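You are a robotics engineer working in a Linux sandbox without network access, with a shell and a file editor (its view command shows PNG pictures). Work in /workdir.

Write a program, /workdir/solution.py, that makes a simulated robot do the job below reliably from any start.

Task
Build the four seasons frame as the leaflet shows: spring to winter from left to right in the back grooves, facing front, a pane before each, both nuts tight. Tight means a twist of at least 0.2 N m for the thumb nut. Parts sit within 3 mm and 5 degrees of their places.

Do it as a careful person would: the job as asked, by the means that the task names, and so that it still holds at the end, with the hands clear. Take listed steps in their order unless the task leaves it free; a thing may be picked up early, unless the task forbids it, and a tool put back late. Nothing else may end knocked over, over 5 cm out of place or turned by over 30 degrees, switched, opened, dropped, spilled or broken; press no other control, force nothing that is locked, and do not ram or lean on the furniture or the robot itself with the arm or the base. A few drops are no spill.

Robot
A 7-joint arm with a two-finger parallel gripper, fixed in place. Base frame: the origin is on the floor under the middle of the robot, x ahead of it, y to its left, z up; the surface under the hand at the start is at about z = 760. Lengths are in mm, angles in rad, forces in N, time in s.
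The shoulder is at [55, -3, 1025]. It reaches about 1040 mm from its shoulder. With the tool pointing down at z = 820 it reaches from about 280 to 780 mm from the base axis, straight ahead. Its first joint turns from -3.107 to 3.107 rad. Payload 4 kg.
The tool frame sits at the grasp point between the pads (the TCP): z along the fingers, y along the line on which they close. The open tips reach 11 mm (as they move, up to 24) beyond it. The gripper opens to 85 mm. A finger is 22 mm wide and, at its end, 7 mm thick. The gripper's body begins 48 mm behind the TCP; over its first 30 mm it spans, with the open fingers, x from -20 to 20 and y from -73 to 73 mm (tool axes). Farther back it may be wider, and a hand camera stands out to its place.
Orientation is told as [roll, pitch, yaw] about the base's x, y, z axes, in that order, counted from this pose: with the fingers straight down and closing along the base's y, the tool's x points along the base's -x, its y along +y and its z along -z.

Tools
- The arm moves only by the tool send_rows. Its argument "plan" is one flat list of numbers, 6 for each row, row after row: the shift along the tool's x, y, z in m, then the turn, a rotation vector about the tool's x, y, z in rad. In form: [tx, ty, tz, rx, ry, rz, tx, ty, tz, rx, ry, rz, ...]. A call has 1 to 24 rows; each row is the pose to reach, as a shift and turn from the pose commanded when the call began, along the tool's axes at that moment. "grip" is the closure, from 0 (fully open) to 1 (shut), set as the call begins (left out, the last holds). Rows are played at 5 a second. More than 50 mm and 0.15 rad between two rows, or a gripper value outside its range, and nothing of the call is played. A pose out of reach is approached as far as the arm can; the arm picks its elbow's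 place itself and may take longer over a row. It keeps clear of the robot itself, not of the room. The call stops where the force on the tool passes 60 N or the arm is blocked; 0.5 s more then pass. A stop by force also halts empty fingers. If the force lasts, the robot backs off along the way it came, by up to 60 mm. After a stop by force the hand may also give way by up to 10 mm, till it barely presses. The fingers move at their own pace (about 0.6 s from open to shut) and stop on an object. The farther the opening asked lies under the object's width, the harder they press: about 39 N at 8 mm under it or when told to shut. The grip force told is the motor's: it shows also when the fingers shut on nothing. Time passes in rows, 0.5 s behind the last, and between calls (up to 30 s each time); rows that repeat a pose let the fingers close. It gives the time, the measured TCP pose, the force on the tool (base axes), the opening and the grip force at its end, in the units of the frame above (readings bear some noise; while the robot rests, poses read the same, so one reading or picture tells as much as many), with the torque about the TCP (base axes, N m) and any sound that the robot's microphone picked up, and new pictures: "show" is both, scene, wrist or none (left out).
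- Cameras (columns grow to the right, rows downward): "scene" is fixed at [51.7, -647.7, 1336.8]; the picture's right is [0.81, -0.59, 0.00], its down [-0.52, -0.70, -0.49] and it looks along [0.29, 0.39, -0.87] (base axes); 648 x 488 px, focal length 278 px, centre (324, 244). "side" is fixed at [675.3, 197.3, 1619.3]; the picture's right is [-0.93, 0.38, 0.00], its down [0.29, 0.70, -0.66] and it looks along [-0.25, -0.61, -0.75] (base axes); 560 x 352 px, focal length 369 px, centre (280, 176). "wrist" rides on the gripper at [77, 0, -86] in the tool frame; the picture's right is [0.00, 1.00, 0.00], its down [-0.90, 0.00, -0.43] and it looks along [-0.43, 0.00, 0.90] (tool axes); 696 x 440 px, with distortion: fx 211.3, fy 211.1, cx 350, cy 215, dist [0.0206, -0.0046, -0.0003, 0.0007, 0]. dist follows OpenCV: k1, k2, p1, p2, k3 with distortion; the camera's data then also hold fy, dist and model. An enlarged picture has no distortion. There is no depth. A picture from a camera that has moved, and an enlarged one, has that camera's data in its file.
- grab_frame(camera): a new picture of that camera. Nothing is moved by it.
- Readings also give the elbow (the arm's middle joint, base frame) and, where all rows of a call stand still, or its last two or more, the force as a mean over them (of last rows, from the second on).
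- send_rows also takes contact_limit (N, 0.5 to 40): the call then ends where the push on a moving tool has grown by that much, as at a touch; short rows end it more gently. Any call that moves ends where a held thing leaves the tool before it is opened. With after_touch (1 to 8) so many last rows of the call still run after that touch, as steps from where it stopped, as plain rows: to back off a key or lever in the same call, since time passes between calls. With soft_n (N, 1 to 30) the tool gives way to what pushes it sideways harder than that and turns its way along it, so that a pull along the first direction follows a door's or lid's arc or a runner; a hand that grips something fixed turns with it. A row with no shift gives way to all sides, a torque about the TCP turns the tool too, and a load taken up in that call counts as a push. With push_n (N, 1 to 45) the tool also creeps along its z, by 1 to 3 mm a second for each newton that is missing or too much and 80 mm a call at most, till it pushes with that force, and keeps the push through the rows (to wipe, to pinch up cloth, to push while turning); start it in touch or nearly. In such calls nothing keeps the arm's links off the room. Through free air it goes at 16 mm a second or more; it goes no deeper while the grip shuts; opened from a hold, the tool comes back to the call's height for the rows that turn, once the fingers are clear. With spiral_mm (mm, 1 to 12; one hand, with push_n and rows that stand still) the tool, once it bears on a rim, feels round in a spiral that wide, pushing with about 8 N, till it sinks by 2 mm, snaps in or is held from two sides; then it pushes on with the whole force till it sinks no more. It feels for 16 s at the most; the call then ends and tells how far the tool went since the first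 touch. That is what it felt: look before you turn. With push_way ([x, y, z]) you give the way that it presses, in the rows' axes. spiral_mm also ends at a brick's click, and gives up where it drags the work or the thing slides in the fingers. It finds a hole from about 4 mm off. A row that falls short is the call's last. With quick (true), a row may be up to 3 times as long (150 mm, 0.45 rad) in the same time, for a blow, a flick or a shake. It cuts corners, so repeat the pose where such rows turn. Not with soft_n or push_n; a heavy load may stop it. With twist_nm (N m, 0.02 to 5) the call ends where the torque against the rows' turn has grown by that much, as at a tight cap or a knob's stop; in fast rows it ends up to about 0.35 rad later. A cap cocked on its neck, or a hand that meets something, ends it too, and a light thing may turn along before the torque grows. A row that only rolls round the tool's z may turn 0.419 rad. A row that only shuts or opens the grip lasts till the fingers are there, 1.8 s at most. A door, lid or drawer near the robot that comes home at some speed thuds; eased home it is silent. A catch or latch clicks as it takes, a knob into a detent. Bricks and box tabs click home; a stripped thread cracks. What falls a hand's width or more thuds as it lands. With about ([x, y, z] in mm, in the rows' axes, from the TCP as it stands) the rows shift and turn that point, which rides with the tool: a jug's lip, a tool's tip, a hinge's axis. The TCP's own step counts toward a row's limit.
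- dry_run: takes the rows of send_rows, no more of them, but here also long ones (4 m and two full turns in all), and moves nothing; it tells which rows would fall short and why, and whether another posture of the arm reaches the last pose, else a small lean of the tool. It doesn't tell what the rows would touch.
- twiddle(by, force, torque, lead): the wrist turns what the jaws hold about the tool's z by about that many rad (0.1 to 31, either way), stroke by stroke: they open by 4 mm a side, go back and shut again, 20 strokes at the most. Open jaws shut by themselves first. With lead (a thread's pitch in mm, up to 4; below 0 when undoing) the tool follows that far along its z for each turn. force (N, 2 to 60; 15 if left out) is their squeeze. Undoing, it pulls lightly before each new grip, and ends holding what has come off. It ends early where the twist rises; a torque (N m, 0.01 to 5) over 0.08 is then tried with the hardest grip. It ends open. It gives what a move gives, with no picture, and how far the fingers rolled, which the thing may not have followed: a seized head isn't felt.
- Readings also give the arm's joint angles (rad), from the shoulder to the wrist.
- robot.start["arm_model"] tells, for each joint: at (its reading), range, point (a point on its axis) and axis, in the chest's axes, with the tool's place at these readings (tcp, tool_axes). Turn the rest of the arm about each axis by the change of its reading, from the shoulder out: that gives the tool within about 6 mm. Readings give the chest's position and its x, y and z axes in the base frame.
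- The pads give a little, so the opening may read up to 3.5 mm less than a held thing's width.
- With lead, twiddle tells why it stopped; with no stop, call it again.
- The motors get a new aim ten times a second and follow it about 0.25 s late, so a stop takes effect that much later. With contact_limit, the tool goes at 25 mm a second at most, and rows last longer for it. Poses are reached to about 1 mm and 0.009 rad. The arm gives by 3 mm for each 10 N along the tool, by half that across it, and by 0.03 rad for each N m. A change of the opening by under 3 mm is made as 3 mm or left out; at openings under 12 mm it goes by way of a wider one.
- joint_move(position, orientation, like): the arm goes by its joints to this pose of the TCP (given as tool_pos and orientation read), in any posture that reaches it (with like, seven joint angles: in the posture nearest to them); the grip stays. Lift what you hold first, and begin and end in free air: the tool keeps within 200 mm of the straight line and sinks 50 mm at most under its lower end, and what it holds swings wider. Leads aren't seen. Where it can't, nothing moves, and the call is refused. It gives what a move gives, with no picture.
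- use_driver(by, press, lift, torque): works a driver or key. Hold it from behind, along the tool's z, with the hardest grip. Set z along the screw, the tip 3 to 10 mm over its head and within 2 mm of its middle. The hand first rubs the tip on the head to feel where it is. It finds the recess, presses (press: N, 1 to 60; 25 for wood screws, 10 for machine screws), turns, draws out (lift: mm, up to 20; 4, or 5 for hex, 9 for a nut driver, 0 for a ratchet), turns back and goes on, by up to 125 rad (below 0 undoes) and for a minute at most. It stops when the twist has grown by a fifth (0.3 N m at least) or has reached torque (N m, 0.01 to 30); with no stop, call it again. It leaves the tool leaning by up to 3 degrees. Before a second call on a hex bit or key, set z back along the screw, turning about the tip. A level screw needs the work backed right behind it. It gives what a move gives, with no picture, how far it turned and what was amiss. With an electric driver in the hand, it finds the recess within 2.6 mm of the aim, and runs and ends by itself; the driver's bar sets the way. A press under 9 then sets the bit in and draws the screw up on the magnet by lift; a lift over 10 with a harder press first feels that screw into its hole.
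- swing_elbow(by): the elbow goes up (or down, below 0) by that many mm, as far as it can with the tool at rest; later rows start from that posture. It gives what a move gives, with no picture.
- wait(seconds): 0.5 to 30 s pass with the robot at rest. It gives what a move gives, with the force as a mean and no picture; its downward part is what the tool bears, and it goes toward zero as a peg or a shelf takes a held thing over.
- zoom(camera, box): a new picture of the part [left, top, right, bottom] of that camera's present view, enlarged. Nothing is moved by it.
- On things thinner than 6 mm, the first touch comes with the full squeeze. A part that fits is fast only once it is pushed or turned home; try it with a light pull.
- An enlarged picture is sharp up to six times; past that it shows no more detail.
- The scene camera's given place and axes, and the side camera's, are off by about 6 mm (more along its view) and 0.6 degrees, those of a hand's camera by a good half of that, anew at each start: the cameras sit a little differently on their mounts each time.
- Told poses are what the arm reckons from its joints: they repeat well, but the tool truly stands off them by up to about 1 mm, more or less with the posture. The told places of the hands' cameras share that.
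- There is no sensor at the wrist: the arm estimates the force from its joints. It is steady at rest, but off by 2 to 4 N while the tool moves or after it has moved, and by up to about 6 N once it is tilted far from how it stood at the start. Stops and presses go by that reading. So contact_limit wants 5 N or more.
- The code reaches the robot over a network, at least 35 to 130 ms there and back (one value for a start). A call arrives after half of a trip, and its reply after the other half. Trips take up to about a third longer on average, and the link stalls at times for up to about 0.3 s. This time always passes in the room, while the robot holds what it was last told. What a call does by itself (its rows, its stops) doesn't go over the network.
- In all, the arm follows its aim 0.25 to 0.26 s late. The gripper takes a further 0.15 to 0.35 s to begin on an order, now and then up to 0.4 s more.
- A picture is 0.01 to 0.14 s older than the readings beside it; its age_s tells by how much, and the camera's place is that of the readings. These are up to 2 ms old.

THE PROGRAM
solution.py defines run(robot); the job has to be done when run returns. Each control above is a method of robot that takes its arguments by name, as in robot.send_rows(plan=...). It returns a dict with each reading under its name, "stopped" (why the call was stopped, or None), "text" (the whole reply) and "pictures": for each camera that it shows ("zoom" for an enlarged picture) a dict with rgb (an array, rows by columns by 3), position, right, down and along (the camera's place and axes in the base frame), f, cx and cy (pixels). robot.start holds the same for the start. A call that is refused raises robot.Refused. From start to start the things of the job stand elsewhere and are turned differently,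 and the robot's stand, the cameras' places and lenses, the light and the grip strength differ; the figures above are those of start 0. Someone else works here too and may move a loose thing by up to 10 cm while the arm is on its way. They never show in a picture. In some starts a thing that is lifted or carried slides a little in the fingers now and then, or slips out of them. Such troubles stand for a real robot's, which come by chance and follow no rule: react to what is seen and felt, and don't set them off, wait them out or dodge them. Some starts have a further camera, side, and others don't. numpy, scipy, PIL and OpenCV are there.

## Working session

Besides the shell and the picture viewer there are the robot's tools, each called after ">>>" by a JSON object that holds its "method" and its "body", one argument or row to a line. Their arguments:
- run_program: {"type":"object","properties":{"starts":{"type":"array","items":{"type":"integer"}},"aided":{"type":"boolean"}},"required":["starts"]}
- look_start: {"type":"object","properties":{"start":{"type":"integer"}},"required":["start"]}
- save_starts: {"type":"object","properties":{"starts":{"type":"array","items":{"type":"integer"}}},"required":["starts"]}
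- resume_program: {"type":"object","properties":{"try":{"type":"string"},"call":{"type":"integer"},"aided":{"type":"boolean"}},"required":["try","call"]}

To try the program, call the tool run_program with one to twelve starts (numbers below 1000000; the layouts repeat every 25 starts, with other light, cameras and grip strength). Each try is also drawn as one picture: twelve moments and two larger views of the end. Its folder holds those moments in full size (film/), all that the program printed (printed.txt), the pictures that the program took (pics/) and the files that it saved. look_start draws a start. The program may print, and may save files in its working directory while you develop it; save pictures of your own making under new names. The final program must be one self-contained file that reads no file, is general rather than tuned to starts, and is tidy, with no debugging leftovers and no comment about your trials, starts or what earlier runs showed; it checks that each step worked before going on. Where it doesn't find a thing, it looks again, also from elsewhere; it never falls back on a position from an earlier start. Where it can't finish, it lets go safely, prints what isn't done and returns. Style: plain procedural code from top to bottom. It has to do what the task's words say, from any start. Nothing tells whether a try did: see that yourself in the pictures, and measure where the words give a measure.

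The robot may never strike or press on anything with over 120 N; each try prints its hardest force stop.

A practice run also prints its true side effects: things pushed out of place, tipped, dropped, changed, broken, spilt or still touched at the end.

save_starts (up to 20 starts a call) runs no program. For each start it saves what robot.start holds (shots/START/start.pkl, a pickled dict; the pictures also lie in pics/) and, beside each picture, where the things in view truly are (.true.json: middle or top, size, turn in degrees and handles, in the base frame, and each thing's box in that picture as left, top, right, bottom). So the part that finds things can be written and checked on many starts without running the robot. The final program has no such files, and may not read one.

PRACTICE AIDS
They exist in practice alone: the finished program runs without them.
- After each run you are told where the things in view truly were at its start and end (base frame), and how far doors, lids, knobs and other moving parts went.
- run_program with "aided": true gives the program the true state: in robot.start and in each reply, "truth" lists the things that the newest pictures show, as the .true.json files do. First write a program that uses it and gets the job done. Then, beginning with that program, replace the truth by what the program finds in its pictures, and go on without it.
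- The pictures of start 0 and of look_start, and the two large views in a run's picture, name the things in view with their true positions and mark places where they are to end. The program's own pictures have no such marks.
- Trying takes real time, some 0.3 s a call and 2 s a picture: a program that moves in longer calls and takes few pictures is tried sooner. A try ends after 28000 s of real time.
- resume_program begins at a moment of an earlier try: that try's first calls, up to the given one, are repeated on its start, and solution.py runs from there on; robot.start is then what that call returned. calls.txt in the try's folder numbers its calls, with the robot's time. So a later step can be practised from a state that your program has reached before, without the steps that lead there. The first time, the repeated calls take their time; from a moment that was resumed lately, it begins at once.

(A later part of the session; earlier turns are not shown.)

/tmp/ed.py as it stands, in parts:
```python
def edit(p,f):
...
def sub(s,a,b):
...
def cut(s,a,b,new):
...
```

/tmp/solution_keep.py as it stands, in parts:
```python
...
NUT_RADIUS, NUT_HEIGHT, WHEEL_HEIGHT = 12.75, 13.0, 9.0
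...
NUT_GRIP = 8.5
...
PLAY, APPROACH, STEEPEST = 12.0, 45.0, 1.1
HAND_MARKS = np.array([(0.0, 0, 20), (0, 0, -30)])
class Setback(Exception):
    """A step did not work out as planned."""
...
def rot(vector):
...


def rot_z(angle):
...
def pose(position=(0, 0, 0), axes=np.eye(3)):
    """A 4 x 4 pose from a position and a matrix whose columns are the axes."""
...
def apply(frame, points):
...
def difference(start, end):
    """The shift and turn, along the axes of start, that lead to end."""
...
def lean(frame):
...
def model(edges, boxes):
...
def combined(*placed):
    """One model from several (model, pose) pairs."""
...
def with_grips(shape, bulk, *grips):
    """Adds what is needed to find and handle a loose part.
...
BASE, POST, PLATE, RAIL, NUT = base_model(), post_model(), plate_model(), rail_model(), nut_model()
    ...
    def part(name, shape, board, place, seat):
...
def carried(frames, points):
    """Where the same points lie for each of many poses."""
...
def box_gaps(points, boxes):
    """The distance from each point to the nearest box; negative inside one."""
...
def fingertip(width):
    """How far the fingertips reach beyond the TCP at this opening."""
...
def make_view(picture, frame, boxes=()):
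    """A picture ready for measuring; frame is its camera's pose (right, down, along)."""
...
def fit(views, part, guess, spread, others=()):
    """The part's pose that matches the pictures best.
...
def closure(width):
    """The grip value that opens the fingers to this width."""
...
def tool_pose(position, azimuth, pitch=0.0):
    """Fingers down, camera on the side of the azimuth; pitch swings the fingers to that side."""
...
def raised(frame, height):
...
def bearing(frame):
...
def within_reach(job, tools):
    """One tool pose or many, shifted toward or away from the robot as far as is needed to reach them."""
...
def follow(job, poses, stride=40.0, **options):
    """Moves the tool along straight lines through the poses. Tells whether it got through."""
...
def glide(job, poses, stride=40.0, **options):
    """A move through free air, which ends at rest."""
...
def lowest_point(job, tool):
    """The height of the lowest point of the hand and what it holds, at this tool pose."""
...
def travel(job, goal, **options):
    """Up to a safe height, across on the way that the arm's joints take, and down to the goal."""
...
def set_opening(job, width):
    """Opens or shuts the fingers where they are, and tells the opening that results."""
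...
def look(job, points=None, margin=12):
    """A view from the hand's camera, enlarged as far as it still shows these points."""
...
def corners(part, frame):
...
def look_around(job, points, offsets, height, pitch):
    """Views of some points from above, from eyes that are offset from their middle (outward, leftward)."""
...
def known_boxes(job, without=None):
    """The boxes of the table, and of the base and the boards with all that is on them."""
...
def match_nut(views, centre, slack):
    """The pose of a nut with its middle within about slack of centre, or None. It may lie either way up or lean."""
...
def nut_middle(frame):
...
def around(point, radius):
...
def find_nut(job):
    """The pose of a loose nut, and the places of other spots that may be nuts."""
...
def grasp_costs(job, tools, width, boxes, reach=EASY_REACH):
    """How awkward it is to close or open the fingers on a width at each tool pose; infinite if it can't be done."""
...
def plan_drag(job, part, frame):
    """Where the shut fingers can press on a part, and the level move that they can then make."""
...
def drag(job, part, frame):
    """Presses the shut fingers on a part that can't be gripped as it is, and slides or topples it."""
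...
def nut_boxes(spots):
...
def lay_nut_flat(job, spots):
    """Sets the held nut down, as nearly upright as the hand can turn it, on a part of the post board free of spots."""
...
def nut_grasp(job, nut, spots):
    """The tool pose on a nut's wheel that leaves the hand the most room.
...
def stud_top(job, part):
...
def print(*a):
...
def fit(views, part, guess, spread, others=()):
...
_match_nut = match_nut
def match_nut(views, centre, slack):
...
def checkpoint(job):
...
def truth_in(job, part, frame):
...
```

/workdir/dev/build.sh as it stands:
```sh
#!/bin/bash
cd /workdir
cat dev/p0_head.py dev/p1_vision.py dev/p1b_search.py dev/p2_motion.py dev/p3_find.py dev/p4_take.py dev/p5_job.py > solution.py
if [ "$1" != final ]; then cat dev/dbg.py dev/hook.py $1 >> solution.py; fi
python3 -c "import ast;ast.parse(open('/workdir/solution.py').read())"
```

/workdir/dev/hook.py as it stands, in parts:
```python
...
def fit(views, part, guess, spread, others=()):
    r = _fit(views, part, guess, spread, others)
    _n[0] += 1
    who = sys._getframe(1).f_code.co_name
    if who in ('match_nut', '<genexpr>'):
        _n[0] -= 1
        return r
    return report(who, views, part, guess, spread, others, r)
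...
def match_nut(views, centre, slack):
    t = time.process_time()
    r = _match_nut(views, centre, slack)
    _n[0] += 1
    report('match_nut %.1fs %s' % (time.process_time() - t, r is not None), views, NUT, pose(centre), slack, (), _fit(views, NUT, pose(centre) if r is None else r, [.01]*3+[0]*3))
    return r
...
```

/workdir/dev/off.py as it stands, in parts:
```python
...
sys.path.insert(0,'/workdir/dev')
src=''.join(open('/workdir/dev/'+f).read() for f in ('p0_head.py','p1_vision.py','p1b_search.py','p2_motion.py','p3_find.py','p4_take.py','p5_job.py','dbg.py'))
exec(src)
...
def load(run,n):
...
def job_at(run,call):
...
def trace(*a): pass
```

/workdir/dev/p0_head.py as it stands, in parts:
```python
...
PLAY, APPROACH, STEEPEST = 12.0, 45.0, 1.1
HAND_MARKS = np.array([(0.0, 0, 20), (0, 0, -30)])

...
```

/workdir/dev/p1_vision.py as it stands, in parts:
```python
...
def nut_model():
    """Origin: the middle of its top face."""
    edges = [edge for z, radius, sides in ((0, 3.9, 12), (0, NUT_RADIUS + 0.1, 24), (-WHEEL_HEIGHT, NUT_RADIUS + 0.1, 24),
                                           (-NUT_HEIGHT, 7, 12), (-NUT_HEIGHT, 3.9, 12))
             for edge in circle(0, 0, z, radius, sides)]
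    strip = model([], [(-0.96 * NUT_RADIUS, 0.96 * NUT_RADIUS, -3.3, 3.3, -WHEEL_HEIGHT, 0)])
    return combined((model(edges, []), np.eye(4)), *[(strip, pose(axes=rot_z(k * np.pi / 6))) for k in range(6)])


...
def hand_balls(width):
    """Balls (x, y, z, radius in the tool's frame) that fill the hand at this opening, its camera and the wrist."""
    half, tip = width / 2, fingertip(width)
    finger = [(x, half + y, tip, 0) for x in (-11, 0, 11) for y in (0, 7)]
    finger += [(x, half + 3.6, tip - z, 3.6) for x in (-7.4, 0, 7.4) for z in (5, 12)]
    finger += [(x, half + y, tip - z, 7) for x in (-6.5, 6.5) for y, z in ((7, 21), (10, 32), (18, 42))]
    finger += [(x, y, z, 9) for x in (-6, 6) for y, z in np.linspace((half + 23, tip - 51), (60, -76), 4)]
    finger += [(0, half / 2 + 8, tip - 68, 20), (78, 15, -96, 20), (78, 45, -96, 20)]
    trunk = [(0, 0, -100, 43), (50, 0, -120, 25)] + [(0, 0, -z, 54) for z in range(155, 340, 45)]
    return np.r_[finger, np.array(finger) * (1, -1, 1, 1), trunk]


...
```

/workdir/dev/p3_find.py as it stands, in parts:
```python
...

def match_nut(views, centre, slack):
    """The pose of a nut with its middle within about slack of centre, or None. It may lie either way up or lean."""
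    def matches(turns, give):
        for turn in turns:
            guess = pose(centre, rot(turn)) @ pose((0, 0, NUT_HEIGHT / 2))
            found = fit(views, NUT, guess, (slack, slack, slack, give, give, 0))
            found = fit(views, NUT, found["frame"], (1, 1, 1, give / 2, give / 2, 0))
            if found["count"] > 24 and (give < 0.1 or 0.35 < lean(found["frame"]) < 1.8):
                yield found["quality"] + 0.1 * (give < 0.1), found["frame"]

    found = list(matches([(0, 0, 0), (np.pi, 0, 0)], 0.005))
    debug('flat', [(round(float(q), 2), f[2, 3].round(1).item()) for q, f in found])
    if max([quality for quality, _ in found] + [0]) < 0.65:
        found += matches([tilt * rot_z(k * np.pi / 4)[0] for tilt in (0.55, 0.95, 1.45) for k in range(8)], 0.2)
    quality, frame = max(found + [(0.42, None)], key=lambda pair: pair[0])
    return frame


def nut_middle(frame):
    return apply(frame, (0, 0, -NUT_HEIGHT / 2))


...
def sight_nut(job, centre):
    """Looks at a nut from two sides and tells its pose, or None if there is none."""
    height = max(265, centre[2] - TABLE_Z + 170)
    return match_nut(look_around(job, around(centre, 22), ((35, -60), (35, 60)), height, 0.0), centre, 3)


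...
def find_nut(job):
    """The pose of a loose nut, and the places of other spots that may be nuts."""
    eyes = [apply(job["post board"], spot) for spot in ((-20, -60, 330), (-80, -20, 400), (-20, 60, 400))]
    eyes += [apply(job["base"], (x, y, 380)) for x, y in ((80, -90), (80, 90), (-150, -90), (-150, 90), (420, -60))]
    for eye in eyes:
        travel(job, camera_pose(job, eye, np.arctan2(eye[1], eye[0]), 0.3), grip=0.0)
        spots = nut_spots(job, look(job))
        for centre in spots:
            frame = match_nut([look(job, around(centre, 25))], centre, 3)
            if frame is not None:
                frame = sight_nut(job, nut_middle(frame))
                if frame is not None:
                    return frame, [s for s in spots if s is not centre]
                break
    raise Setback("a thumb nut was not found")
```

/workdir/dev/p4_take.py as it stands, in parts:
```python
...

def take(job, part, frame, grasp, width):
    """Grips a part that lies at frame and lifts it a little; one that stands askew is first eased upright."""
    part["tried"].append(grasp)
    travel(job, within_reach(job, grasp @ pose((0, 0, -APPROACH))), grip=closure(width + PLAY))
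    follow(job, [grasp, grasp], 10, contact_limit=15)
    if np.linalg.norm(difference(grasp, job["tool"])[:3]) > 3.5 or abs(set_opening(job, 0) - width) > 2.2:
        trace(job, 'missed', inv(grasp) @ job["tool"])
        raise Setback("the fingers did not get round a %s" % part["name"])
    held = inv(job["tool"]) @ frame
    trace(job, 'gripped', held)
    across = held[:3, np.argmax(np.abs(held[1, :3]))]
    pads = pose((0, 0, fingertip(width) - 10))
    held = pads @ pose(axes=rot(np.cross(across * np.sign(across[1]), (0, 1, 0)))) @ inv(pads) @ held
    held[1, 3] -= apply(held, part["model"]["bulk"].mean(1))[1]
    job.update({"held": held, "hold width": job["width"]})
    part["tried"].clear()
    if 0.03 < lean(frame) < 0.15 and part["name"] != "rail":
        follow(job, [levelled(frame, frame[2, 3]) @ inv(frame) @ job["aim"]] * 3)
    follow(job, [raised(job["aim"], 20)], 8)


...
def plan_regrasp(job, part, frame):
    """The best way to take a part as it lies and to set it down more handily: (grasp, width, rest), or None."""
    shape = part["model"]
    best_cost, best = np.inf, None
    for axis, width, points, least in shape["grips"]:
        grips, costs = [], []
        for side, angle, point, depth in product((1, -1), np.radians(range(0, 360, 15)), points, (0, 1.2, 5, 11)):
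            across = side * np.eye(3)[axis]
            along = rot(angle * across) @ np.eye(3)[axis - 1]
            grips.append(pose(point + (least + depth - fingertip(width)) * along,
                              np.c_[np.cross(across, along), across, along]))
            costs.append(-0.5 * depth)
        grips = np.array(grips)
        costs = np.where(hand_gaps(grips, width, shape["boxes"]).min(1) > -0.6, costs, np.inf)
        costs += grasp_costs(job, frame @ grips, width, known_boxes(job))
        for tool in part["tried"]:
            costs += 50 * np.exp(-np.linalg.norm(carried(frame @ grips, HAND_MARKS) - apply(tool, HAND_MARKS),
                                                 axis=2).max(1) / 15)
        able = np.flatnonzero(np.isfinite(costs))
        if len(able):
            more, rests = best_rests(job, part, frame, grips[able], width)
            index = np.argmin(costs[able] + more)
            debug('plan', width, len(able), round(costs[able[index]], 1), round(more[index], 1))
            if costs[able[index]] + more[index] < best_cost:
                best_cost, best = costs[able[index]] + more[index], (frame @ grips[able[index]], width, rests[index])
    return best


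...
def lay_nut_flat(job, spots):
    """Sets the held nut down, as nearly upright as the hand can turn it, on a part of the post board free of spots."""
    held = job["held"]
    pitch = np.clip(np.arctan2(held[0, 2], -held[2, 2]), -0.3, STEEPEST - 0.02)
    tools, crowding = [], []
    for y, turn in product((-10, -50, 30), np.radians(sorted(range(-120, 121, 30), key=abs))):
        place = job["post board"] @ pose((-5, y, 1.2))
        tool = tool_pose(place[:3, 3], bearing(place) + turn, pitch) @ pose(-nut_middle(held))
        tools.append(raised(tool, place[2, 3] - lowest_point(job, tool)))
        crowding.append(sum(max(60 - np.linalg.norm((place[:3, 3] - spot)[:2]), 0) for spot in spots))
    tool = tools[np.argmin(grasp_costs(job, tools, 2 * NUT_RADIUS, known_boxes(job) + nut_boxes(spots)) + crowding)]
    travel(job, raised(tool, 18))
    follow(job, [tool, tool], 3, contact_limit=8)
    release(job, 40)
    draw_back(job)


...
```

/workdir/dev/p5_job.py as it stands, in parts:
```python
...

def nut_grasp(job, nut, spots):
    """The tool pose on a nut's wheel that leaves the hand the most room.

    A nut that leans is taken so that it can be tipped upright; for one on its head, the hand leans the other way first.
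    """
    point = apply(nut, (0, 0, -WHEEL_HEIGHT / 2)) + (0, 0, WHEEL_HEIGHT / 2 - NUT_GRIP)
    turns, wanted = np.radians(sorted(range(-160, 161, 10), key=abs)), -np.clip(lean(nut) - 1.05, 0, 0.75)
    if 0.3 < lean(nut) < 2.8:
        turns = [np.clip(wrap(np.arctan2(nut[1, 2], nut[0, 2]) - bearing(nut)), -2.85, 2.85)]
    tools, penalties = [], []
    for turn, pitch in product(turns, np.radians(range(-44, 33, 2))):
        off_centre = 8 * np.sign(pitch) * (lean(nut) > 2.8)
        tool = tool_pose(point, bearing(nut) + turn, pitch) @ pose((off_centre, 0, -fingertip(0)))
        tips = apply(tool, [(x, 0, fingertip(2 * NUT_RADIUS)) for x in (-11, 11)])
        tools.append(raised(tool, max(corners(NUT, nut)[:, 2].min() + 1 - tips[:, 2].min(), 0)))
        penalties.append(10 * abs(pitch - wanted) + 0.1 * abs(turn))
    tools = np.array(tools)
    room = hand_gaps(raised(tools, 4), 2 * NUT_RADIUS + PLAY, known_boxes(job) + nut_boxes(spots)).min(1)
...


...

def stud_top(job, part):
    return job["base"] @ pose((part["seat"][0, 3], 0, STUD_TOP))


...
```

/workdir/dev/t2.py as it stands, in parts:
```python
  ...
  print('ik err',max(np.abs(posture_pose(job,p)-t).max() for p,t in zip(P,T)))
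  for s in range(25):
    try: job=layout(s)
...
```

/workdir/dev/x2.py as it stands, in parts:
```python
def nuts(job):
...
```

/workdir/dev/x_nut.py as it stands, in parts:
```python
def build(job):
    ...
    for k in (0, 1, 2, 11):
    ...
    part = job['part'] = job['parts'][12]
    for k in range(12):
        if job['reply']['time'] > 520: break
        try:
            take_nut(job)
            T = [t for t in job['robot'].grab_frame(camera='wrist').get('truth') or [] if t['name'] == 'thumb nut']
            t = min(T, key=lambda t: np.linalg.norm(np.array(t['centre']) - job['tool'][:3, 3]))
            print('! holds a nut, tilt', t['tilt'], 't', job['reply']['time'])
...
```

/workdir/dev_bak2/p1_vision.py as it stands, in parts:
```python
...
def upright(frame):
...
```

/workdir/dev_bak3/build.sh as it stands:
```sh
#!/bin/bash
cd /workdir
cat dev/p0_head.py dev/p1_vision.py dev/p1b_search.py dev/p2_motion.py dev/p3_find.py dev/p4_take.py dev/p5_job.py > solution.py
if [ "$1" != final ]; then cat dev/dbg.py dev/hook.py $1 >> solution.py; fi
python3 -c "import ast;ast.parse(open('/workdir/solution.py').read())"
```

View /tmp/a.png

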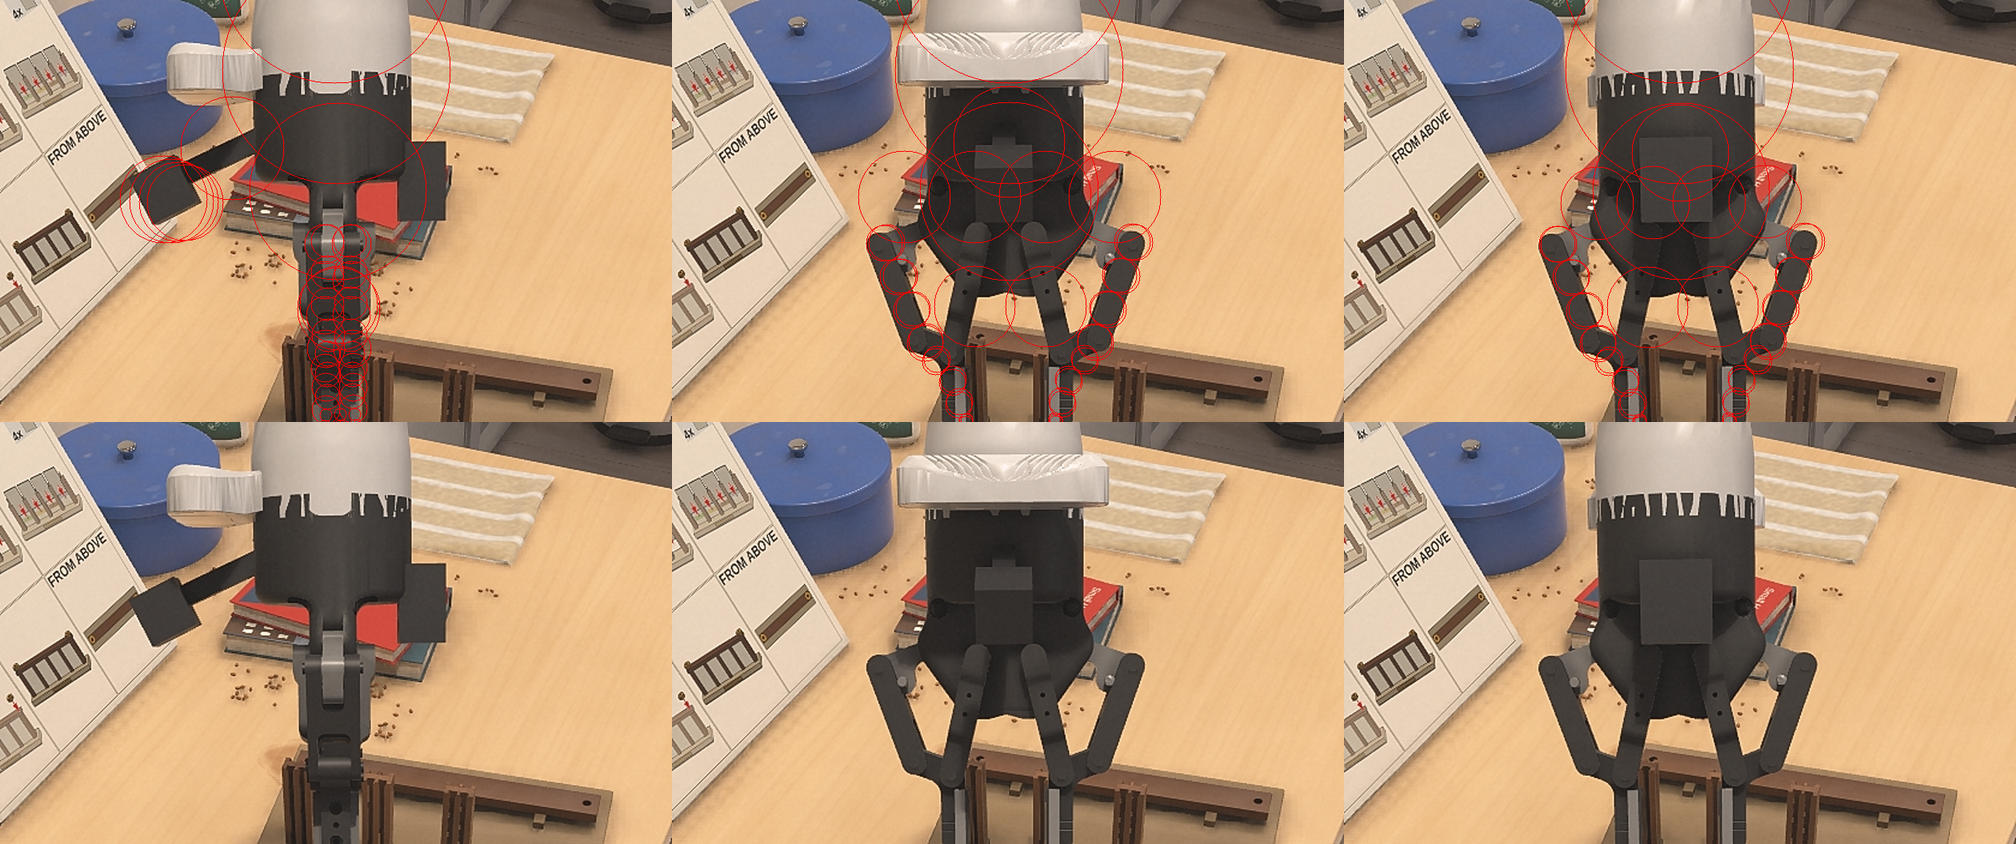

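```bash
cd /workdir && cp -r dev dev_bak5
cat > /tmp/e.py <<'E'
exec(open('/workdir/dev/ed.py').read())
def f(s):
    s=sub(s,'''    finger += [(0, half / 2 + 8, tip - 68, 20), (78, 15, -96, 20), (78, 45, -96, 20)]
    trunk = [(0, 0, -100, 43), (50, 0, -120, 25)] + [(0, 0, -z, 54) for z in range(155, 340, 45)]
    return np.r_[finger, np.array(finger) * (1, -1, 1, 1), trunk]''','''    side = finger + [(0, half / 2 + 8, tip - 68, 20), (0, 18, -88, 25), (-39, 6, -96, 17), (-39, 6, -112, 17),
                     (58, 32, -150, 24)]
    middle = [(75, 0, -97, 22), (48, 0, -115, 16), (58, 0, -150, 24), (0, 0, -122, 43)]
    middle += [(0, 0, -z, 54) for z in range(170, 340, 40)]
    return np.r_[side, np.array(side) * (1, -1, 1, 1), middle]''')
    s=sub(s,'''    return combined((model(edges, []), np.eye(4)), *[(strip, pose(axes=rot_z(k * np.pi / 6))) for k in range(6)])''',
'''    shape = combined((model(edges, []), np.eye(4)), *[(strip, pose(axes=rot_z(k * np.pi / 6))) for k in range(6)])
    return with_grips(shape, (-10, 10, -10, 10, -WHEEL_HEIGHT, 0))''')
    return s
edit('p1_vision',f)
def f(s):
    s=cut(s,'def match_nut(','def nut_middle(','''def match_nut(job, views, centre):
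    """The pose of a nut with its middle near centre, or None. It may lean, and lie either way up.

    Its outline alone hardly tells which way up it is, so a pose also has to rest on what is under it.
    """
    boxes = known_boxes(job)

    def match(guess, slack, give):
        found = fit(views, NUT, guess, (slack, slack, slack, give, give, 0))
        found = fit(views, NUT, found["frame"], (1, 1, 1, give / 2, give / 2, 0))
        gap = box_gaps(corners(NUT, found["frame"]), boxes).min()
        score = found["quality"] + 0.1 * (give < 0.1) - 0.1 * np.clip(abs(gap) - 1, 0, 3) * (len(views) > 1)
        return score * (found["count"] > 24), found["frame"]

    def best_of(turns, give):
        guesses = [pose(centre, rot(turn)) @ pose((0, 0, NUT_HEIGHT / 2)) for turn in turns]
        frame = max((match(guess, 3, give) for guess in guesses), key=lambda m: m[0])[1]
        return [match(frame @ twin, 1, give) for twin in NUT["twins"][::2]]

    matches = best_of([(0, 0, 0), (np.pi, 0, 0)], 0.005)
    if max(score for score, _ in matches) < 0.62:
        leaning = best_of([tilt * rot_z(k * np.pi / 4)[0] for tilt in (0.3, 0.9, 1.5) for k in range(8)], 0.2)
        matches += [(score, frame) for score, frame in leaning if abs(frame[2, 2]) < 0.99]
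    debug('matches', [(round(float(q), 2), round(np.degrees(lean(f)))) for q, f in matches])
    return max(matches + [(0.4, None)], key=lambda m: m[0])[1]


''')
    s=sub(s,"match_nut(look_around(job, around(centre, 22), ((35, -60), (35, 60)), height, 0.0), centre, 3)","match_nut(job, look_around(job, around(centre, 22), ((35, -60), (35, 60)), height, 0.0), centre)")
    s=sub(s,"match_nut([look(job, around(centre, 25))], centre, 3)","match_nut(job, [look(job, around(centre, 25))], centre)")
    return s
edit('p3_find',f)
E
python3 /tmp/e.py; cat dev/ed.py; cat > dev/t11.py <<'E'
exec(open('/workdir/dev/off.py').read())
import re
from multiprocessing import Pool
def cases(run):
    L=open(run+'/log.txt').read().split('\n'); call=None; out=[]
    for i,l in enumerate(L):
        m=re.match(r'== checkpoint call (\d+)',l)
        if m: call=int(m[1])
        if '# nut lean' in l and 'thumb nut' in l:
            n=int(re.search(r'fit(\d+) match_nut',L[i-1])[1]); tilt=int(re.findall(r'(\d+)\)\s*$',l)[0])
            old=int(re.search(r'lean (\d+)',l)[1])
            out.append((run.split('/')[-1],call,n,tilt,old))
    return out
def one(c):
    global debug
    run,call,n,tilt,old=c; got=[]
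    debug=lambda *a: got.append(a[1])
    job=job_at(run,call); d=load(run+'/',n) if 0 else None
    d=pickle.load(open('/workdir/runs/%s/fit%03d.pkl'%(run,n),'rb'))
    vs=[make_view(dict(rgb=cv2.imdecode(v['png'],1),f=v['f'],cx=v['centre'][0]+.5,cy=v['centre'][1]+.5),v['frame'],v['boxes']) for v in d['views']]
    f=match_nut(job,vs,d['guess'][:3,3])
    return c,None if f is None else round(np.degrees(lean(f))),got[-1],f
if __name__=='__main__':
    C=[c for r in sorted(glob.glob('/workdir/runs/%s_start*'%sys.argv[1])) for c in cases(r)]
    R=Pool(8).map(one,C); ok=0; marg=[]
    pickle.dump(R,open('/tmp/nuts.pkl','wb'))
    for c,l,g,f in R:
        if l is not None and abs(l-c[3])<8:
            ok+=1; s=sorted(g)[::-1]; marg.append((round(s[0][0]-max([q for q,a in s if abs(a-l)>10]),2),c[3],s[0][0]))
        else: print(c,l,g)
    print(ok,len(R),sorted(marg)[:25], 'lowest', sorted(m[2] for m in marg)[:10])
E
nproc; time python3 dev/t11.py 023
```

```text
def edit(p,f):
    p='/workdir/dev/'+p+'.py'; s=open(p).read(); t=f(s); open(p,'w').write(t)
def sub(s,a,b):
    assert a in s, a[:60]
    return s.replace(a,b)
def cut(s,a,b,new):
    i=s.index(a); j=s.index(b,i) if b else len(s); return s[:i]+new+s[j:]
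2
('023_start1', 282, 356, 90, 90) None [(0.22, 180), (0.22, 0), (0.31, 93), (0.2, 90)]
('023_start103', 240, 492, 180, 0) None [(0.39, 180), (0.28, 0)]
153 155 [(0.02, 131, 0.55), (0.09, 16, 0.42), (0.1, 180, 0.64), (0.11, 0, 0.55), (0.12, 16, 0.52), (0.12, 16, 0.64), (0.12, 16, 0.65), (0.13, 16, 0.61), (0.13, 16, 0.62), (0.13, 16, 0.63), (0.13, 16, 0.64), (0.14, 16, 0.64), (0.14, 16, 0.65), (0.14, 16, 0.65), (0.14, 16, 0.66), (0.15, 16, 0.63), (0.15, 16, 0.66), (0.15, 16, 0.66), (0.15, 59, 0.67), (0.16, 0, 0.62), (0.16, 16, 0.63), (0.16, 16, 0.66), (0.16, 16, 0.68), (0.16, 16, 0.69), (0.16, 16, 0.69)] lowest [0.42, 0.48, 0.49, 0.5, 0.51, 0.52, 0.52, 0.52, 0.52, 0.52]
real	4m5.417s
user	7m43.249s
sys	0m2.088s
```

```bash
cd /workdir && cat > /tmp/e.py <<'E'
exec(open('/workdir/dev/ed.py').read())
def f(s):
    s=cut(s,'def nut_grasp(','def stud_top(','''def nut_grasp(job, part, nut, spots):
    """The best tool pose on a nut's wheel, or None. It is chosen so that the hand can then tip the nut upright."""
    axis = apply(nut, [(0, 0, -z) for z in np.arange(0.5, WHEEL_HEIGHT)])
    tip, floor = fingertip(2 * NUT_RADIUS), corners(NUT, nut)[:, 2].min()
    tools, costs = [], []
    for turn, pitch, aside, lift in product(np.radians(range(-160, 161, 10)), np.radians(range(-44, 45, 4)),
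                                            (0, -7, 7), (0, 3)):
        tool = tool_pose(axis.mean(0), bearing(nut) + turn, pitch) @ pose((aside, 0, NUT_GRIP - WHEEL_HEIGHT / 2 - tip))
        if abs(tool[:3, 1] @ nut[:3, 2]) < 0.2:
            tool = raised(tool, lift + max(floor + 1.5 - apply(tool, [(-11, 0, tip), (11, 0, tip)])[:, 2].min(), 0))
            held, line = inv(tool) @ nut, apply(inv(tool), axis)
            covered = np.sum((np.abs(line[:, 0]) < 10.5) & (line[:, 2] < tip - 0.5))
            slant = np.arctan2(held[0, 2], -held[2, 2])
            if covered >= 3:
                tools.append(tool)
                costs.append(0.1 * abs(turn) + 0.2 * abs(aside) + 20 * abs(held[1, 2]) + 20 / covered
                             + 10 * (abs(slant) > 0.05) + 25 * abs(slant - np.clip(slant, *NUT_PITCHES)))
    costs += grasp_costs(job, tools, 2 * NUT_RADIUS, known_boxes(job) + nut_boxes(spots)) + repeat_costs(part, tools)
    return tools[np.argmin(costs)] if np.isfinite(costs.min()) and len(part["tried"]) < 4 else None


def take_nut(job, part):
    """Grips a loose nut by its wheel and tells whether it is held squarely. If not, it is left lying more handily."""
    nut, spots = find_nut(job)
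    debug('nut', 'lean %.0f' % np.degrees(lean(nut)), nut_middle(nut).round(1), truth_in(job, job['part'], nut))
    grasp = nut_grasp(job, part, nut, spots)
    if grasp is None:
        drag(job, part, nut)
        return False
    travel(job, within_reach(job, grasp @ pose((0, 0, -APPROACH))), grip=closure(2 * NUT_RADIUS + PLAY))
    if fit([look(job, around(nut_middle(nut), 25))], NUT, nut, (1, 1, 0.5, 0.01, 0.01, 0))["quality"] < 0.3:
        raise Setback("a thumb nut is no longer where it was")
    close_on(job, part, grasp, 2 * NUT_RADIUS)
    held = inv(job["tool"]) @ nut
    trace(job, 'gripped', held)
    job.update({"held": held, "hold width": 2 * NUT_RADIUS - 2})
    glide(job, [raised(job["aim"], 20)], 10)
    if lean(nut) > 0.05 or -held[2, 2] < np.cos(0.05):
        lay_nut_flat(job, spots)
        return False
    job["held"] = pose((held[0, 3], 0, held[2, 3]), np.diag([1.0, -1, -1]))
    return True


''')
    s=sub(s,'''        take_nut(job)
        part["state"] = "loose"
''','''        if not take_nut(job, part):
            return False
        part["state"] = "loose"
''')
    return s
edit('p5_job',f)
def f(s):
    s=sub(s,'''def take(job, part, frame, grasp, width):
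    """Grips a part that lies at frame and lifts it a little; one that stands askew is first eased upright."""
    part["tried"].append(grasp)
    travel(job, within_reach(job, grasp @ pose((0, 0, -APPROACH))), grip=closure(width + PLAY))
    follow(job, [grasp, grasp], 10, contact_limit=15)
    if np.linalg.norm(difference(grasp, job["tool"])[:3]) > 3.5 or abs(set_opening(job, 0) - width) > 2.2:
        trace(job, 'missed', inv(grasp) @ job["tool"])
        raise Setback("the fingers did not get round a %s" % part["name"])
''','''def repeat_costs(part, tools):
    """Costs that rise as tool poses come near those with which a part was missed."""
    marks = carried(tools, HAND_MARKS)
    return sum(50 * np.exp(-np.linalg.norm(marks - apply(tool, HAND_MARKS), axis=2).max(1) / 15) for tool in part["tried"])


def close_on(job, part, grasp, width):
    """Brings the open fingers round a part, shuts them and makes sure that they hold it."""
    part["tried"].append(grasp)
    follow(job, [grasp, grasp], 10, contact_limit=12)
    if np.linalg.norm(difference(grasp, job["tool"])[:3]) > 3.5 or abs(set_opening(job, 0) - width) > 2.4:
        trace(job, 'missed', inv(grasp) @ job["tool"])
        raise Setback("the fingers did not get round a %s" % part["name"])
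    part["tried"].clear()


def take(job, part, frame, grasp, width):
    """Grips a part that lies at frame and lifts it a little; one that stands askew is first eased upright."""
    travel(job, within_reach(job, grasp @ pose((0, 0, -APPROACH))), grip=closure(width + PLAY))
    close_on(job, part, grasp, width)
''')
    s=sub(s,'''    part["tried"].clear()
    if 0.03 <''','''    if 0.03 <''')
    s=sub(s,'''        costs += grasp_costs(job, frame @ grips, width, known_boxes(job))
        for tool in part["tried"]:
            costs += 50 * np.exp(-np.linalg.norm(carried(frame @ grips, HAND_MARKS) - apply(tool, HAND_MARKS),
                                                 axis=2).max(1) / 15)
''','''        costs += grasp_costs(job, frame @ grips, width, known_boxes(job)) + repeat_costs(part, frame @ grips)
''')
    s=sub(s,"pitch = np.clip(np.arctan2(held[0, 2], -held[2, 2]), -0.3, STEEPEST - 0.02)","pitch = np.clip(np.arctan2(held[0, 2], -held[2, 2]), *NUT_PITCHES)")
    return s
edit('p4_take',f)
edit('p0_head',lambda s: sub(s,'HAND_MARKS =','NUT_PITCHES = (-0.7, 1.08)\nHAND_MARKS ='))
edit('hook',lambda s: sub(sub(sub(s,'def match_nut(views, centre, slack):','def match_nut(job, views, centre):\n    slack = 3'),'_match_nut(views, centre, slack)','_match_nut(job, views, centre)'),"('match_nut', '<genexpr>')","('match_nut', '<genexpr>', 'match')"))
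E
python3 /tmp/e.py; cat > dev/t12.py <<'E'
exec(open('/workdir/dev/off.py').read())
R=pickle.load(open('/tmp/nuts.pkl','rb')); seen=[]
for c,l,g,f in R:
    if f is None or any(r==c[0] and np.linalg.norm(p-f[:3,3])<4 for r,p in seen): continue
    seen.append((c[0],f[:3,3]))
    job=job_at(c[0],c[1]); part=job['parts'][12]; part['tried']=[]; part['dragged']=[]
    t=time.time(); G=nut_grasp(job,part,f,[]); t=time.time()-t
    loc=apply(inv(job['base']),nut_middle(f)).round()
    if G is None:
        try: tool,move=plan_drag(job,part,f); print(c[0],l,loc,'DRAG',(job['base'][:3,:3].T@move).round())
        except Setback as e: print(c[0],l,loc,'STUCK')
        continue
    h=inv(G)@f; slant=np.arctan2(h[0,2],-h[2,2]); pitch=np.degrees(np.arcsin(G[2,0]))
    if abs(slant)>.05 or l>3: print(c[0],l,loc,'pitch %.0f slant %.0f'%(pitch,np.degrees(slant)),(nut_middle(h)-(0,0,fingertip(25))).round(1),'%.1fs'%t)
print(len(seen))
E
time python3 dev/t12.py
```

```text
023_start0 49 [ 222. -112.   -9.] pitch 0 slant 49 [-1.5 -0.  -2.7] 0.9s
023_start0 90 [108.  63.  -7.] pitch -4 slant 86 [-2.   0.  -3.9] 0.2s
023_start0 180 [192. 154. -14.] pitch -44 slant 136 [ 7.4  0.  -3.6] 0.6s
023_start0 180 [301.  30.  -5.] pitch -44 slant 136 [ 7.4 -0.  -3.6] 1.2s
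023_start1 90 [158.  34.  -7.] pitch -24 slant 66 [-1.8  0.2 -3.2] 0.4s
023_start103 0 [162.  -6. -15.] pitch -16 slant -16 [ 0.5 -0.  -2.1] 1.0s
023_start103 180 [138. -64. -15.] pitch -44 slant 136 [ 7.4 -0.  -3.6] 1.3s
023_start104 180 [115. 149. -13.] pitch -44 slant 136 [ 7.4 -0.  -3.6] 1.3s
023_start104 180 [279. -53.  -6.] pitch -44 slant 136 [ 7.4 -0.  -3.6] 2.6s
023_start104 180 [196.  57.  -4.] pitch -44 slant 136 [ 7.4 -0.  -3.6] 1.6s
023_start104 16 [174. -31. -12.] pitch 4 slant 20 [-7.7 -0.  -2.1] 0.9s
023_start107 44 [226.  10.  -2.] pitch 0 slant 44 [-1.4  0.  -2.6] 0.4s
023_start107 180 [156.  67. -14.] pitch -44 slant 136 [ 7.4  0.  -3.6] 1.6s
023_start107 90 [281.   4.  -1.] pitch -28 slant 62 [-1.8 -0.1 -3.1] 0.9s
023_start107 90 [149. -62.  -8.] pitch 0 slant 90 [ 5.   0.3 -4. ] 0.5s
023_start108 0 [114.  48. -14.] pitch -8 slant -8 [-6.7  0.  -2. ] 1.0s
023_start108 45 [218.   9.  -1.] pitch 0 slant 45 [-1.4  0.  -2.6] 0.4s
023_start108 180 [181.   5.  -6.] pitch -44 slant 136 [ 7.4 -0.  -3.6] 1.4s
023_start108 180 [196.  25.  -5.] pitch -44 slant 136 [ 7.4 -0.  -3.6] 1.6s
023_start108 180 [113.  31.   7.] pitch -24 slant 156 [ 7.1  0.  -3.9] 0.8s
023_start108 180 [268. -38.  -5.] pitch -44 slant 136 [ 7.4 -0.  -3.6] 2.7s
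023_start108 132 [203.  35.   2.] pitch -36 slant 96 [ 5.   0.  -4.2] 0.4s
023_start12 0 [117. 215. -14.] pitch 28 slant 28 [-1.7  0.  -0.8] 1.0s
023_start12 179 [293.   3.  -7.] pitch -44 slant 135 [ 7.4  0.  -3.6] 1.2s
023_start13 180 [178.   8. -14.] pitch -44 slant 136 [ 7.4 -0.  -3.6] 0.7s
023_start19 90 [307.  23.   0.] pitch -8 slant 82 [-2.  -0.  -3.7] 0.6s
023_start19 0 [108.  50. -13.] pitch -8 slant -8 [ 0.3 -0.  -2. ] 0.7s
023_start19 180 [108. -31.   6.] pitch -44 slant 136 [ 7.4 -0.  -3.6] 0.6s
023_start19 90 [302.  20.  -0.] pitch -12 slant 78 [-2.  -0.  -3.6] 0.5s
023_start3 38 [215.  52.  -4.] pitch 0 slant 38 [-1.2 -0.  -2.5] 0.8s
023_start3 90 [157. -59.  -9.] pitch 0 slant 90 [ 5.   0.1 -4. ] 0.3s
023_start3 180 [227. -24.  -6.] pitch -44 slant 136 [ 7.4 -0.  -3.6] 0.9s
023_start3 91 [289.   0.  -1.] pitch -8 slant 83 [-2.   0.  -3.8] 0.4s
023_start6 59 [ 169. -106.   -8.] pitch 0 slant 59 [-1.7  0.  -3. ] 0.8s
023_start6 15 [163.  10. -12.] pitch 8 slant 23 [-1.2 -0.   0.8] 0.7s
95
real	3m0.818s
user	4m51.664s
sys	0m3.503s
```

```bash
cd /workdir && cat > /tmp/e.py <<'E'
exec(open('/workdir/dev/ed.py').read())
def f(s):
    s=sub(s,'''    tools, crowding = [], []
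    for y, turn in product((-10, -50, 30), np.radians(sorted(range(-120, 121, 30), key=abs))):
        place = job["post board"] @ pose((-5, y, 1.2))
        tool = tool_pose(place[:3, 3], bearing(place) + turn, pitch) @ pose(-nut_middle(held))
        tools.append(raised(tool, place[2, 3] - lowest_point(job, tool)))
        crowding.append(sum(max(60 - np.linalg.norm((place[:3, 3] - spot)[:2]), 0) for spot in spots))
    tool = tools[np.argmin(grasp_costs(job, tools, 2 * NUT_RADIUS, known_boxes(job) + nut_boxes(spots)) + crowding)]
''','''    tools, costs = [], []
    for y, turn, share in product((-10, -50, 30), np.radians(range(-150, 151, 30)), (1, 0.7, 0)):
        place = job["post board"] @ pose((0, y, 1.2))
        tool = tool_pose(place[:3, 3], bearing(place) + turn, share * pitch) @ pose(-nut_middle(held))
        tools.append(raised(tool, place[2, 3] - lowest_point(job, tool)))
        crowding = sum(max(60 - np.linalg.norm((place[:3, 3] - spot)[:2]), 0) for spot in spots)
        costs.append(crowding + 100 * (1 - share) * abs(pitch) + 0.1 * abs(turn))
    tool = tools[np.argmin(grasp_costs(job, tools, 2 * NUT_RADIUS, known_boxes(job) + nut_boxes(spots)) + costs)]
''')
    return s
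edit('p4_take',f)
edit('x_nut',lambda s: sub(sub(s,"            take_nut(job)\n","            if not take_nut(job, part):\n                checkpoint(job); continue\n"),"range(12)","range(25)"))
E
python3 /tmp/e.py; cat dev/noscrew.py dev/drops.py; time python3 dev/t2.py 2>&1 | tail -5
```

```text
def twiddle(job, angle, torque, **options):
    set_opening(job, 40)
def screw_down(job, part, stopped):
    glide(job, [raised(job["aim"], 50)], grip=closure(44))
    return True


# practice only: opens the fingers once on the way with some parts, to exercise the recovery
_travel = travel; _D = {}
def travel(job, goal, **options):
    if job['held'] is not None:
        if not _D:
            rng = _D['rng'] = np.random.default_rng(int(abs(job['correction'][0, 3]) * 1e6) % 100000)
            _D['which'] = [int(rng.choice(c)) for c, p in (((0, 1, 2), .35), ((3, 4, 5, 6), .6), ((7, 8, 9, 10), .5), ((11,), .25), ((12, 13), .3)) if rng.random() < p]
        index = [p is job['part'] for p in job['parts']].index(True)
        if index in _D['which'] and not job['part'].get('dropped'):
            job['part']['dropped'] = True
            a, b = clear_above(job, job['aim']), clear_above(job, goal)
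            share = float(np.clip(_D['rng'].uniform(-0.1, 1.2), 0, 1))
            glide(job, [a, shifted(a, difference(a, b) * share)])
            print('! drop', index, job['part']['name'], '%.1f' % share)
            set_opening(job, job['width'] + 14); set_opening(job, 0)
    return _travel(job, goal, **options)
_fit_part = fit_part
def fit_part(job, part):
    part['n'] = part.get('n', 0) + 1
    if part['n'] > 8 or job['reply']['time'] > 1500: raise SystemExit('gave up on a ' + part['name'])
    return _fit_part(job, part)
def build(job):
    try:
        for part in job["parts"]:
            if part["state"] != "built":
                install(job, part)
    except SystemExit as e:
        raise Setback(str(e))
20 0 0 0 0 0 0 -16 0 0 -8 -30 0
21 0 0 10 0 0 0 0 0 0 0 0 10
22 0 0 0 0 0 0 -12 0 0 -8 -28 0
23 0 0 0 0 0 0 0 0 0 0 -12 0
24 0 0 6 0 0 0 -12 0 0 -6 -28 0
real	0m14.548s
user	0m14.621s
sys	0m0.096s
```

```bash
cd /workdir && cat dev/noscrew.py dev/drops.py > dev/x_nd.py && dev/build.sh dev/x_nd.py
```

```text
(no output)
```

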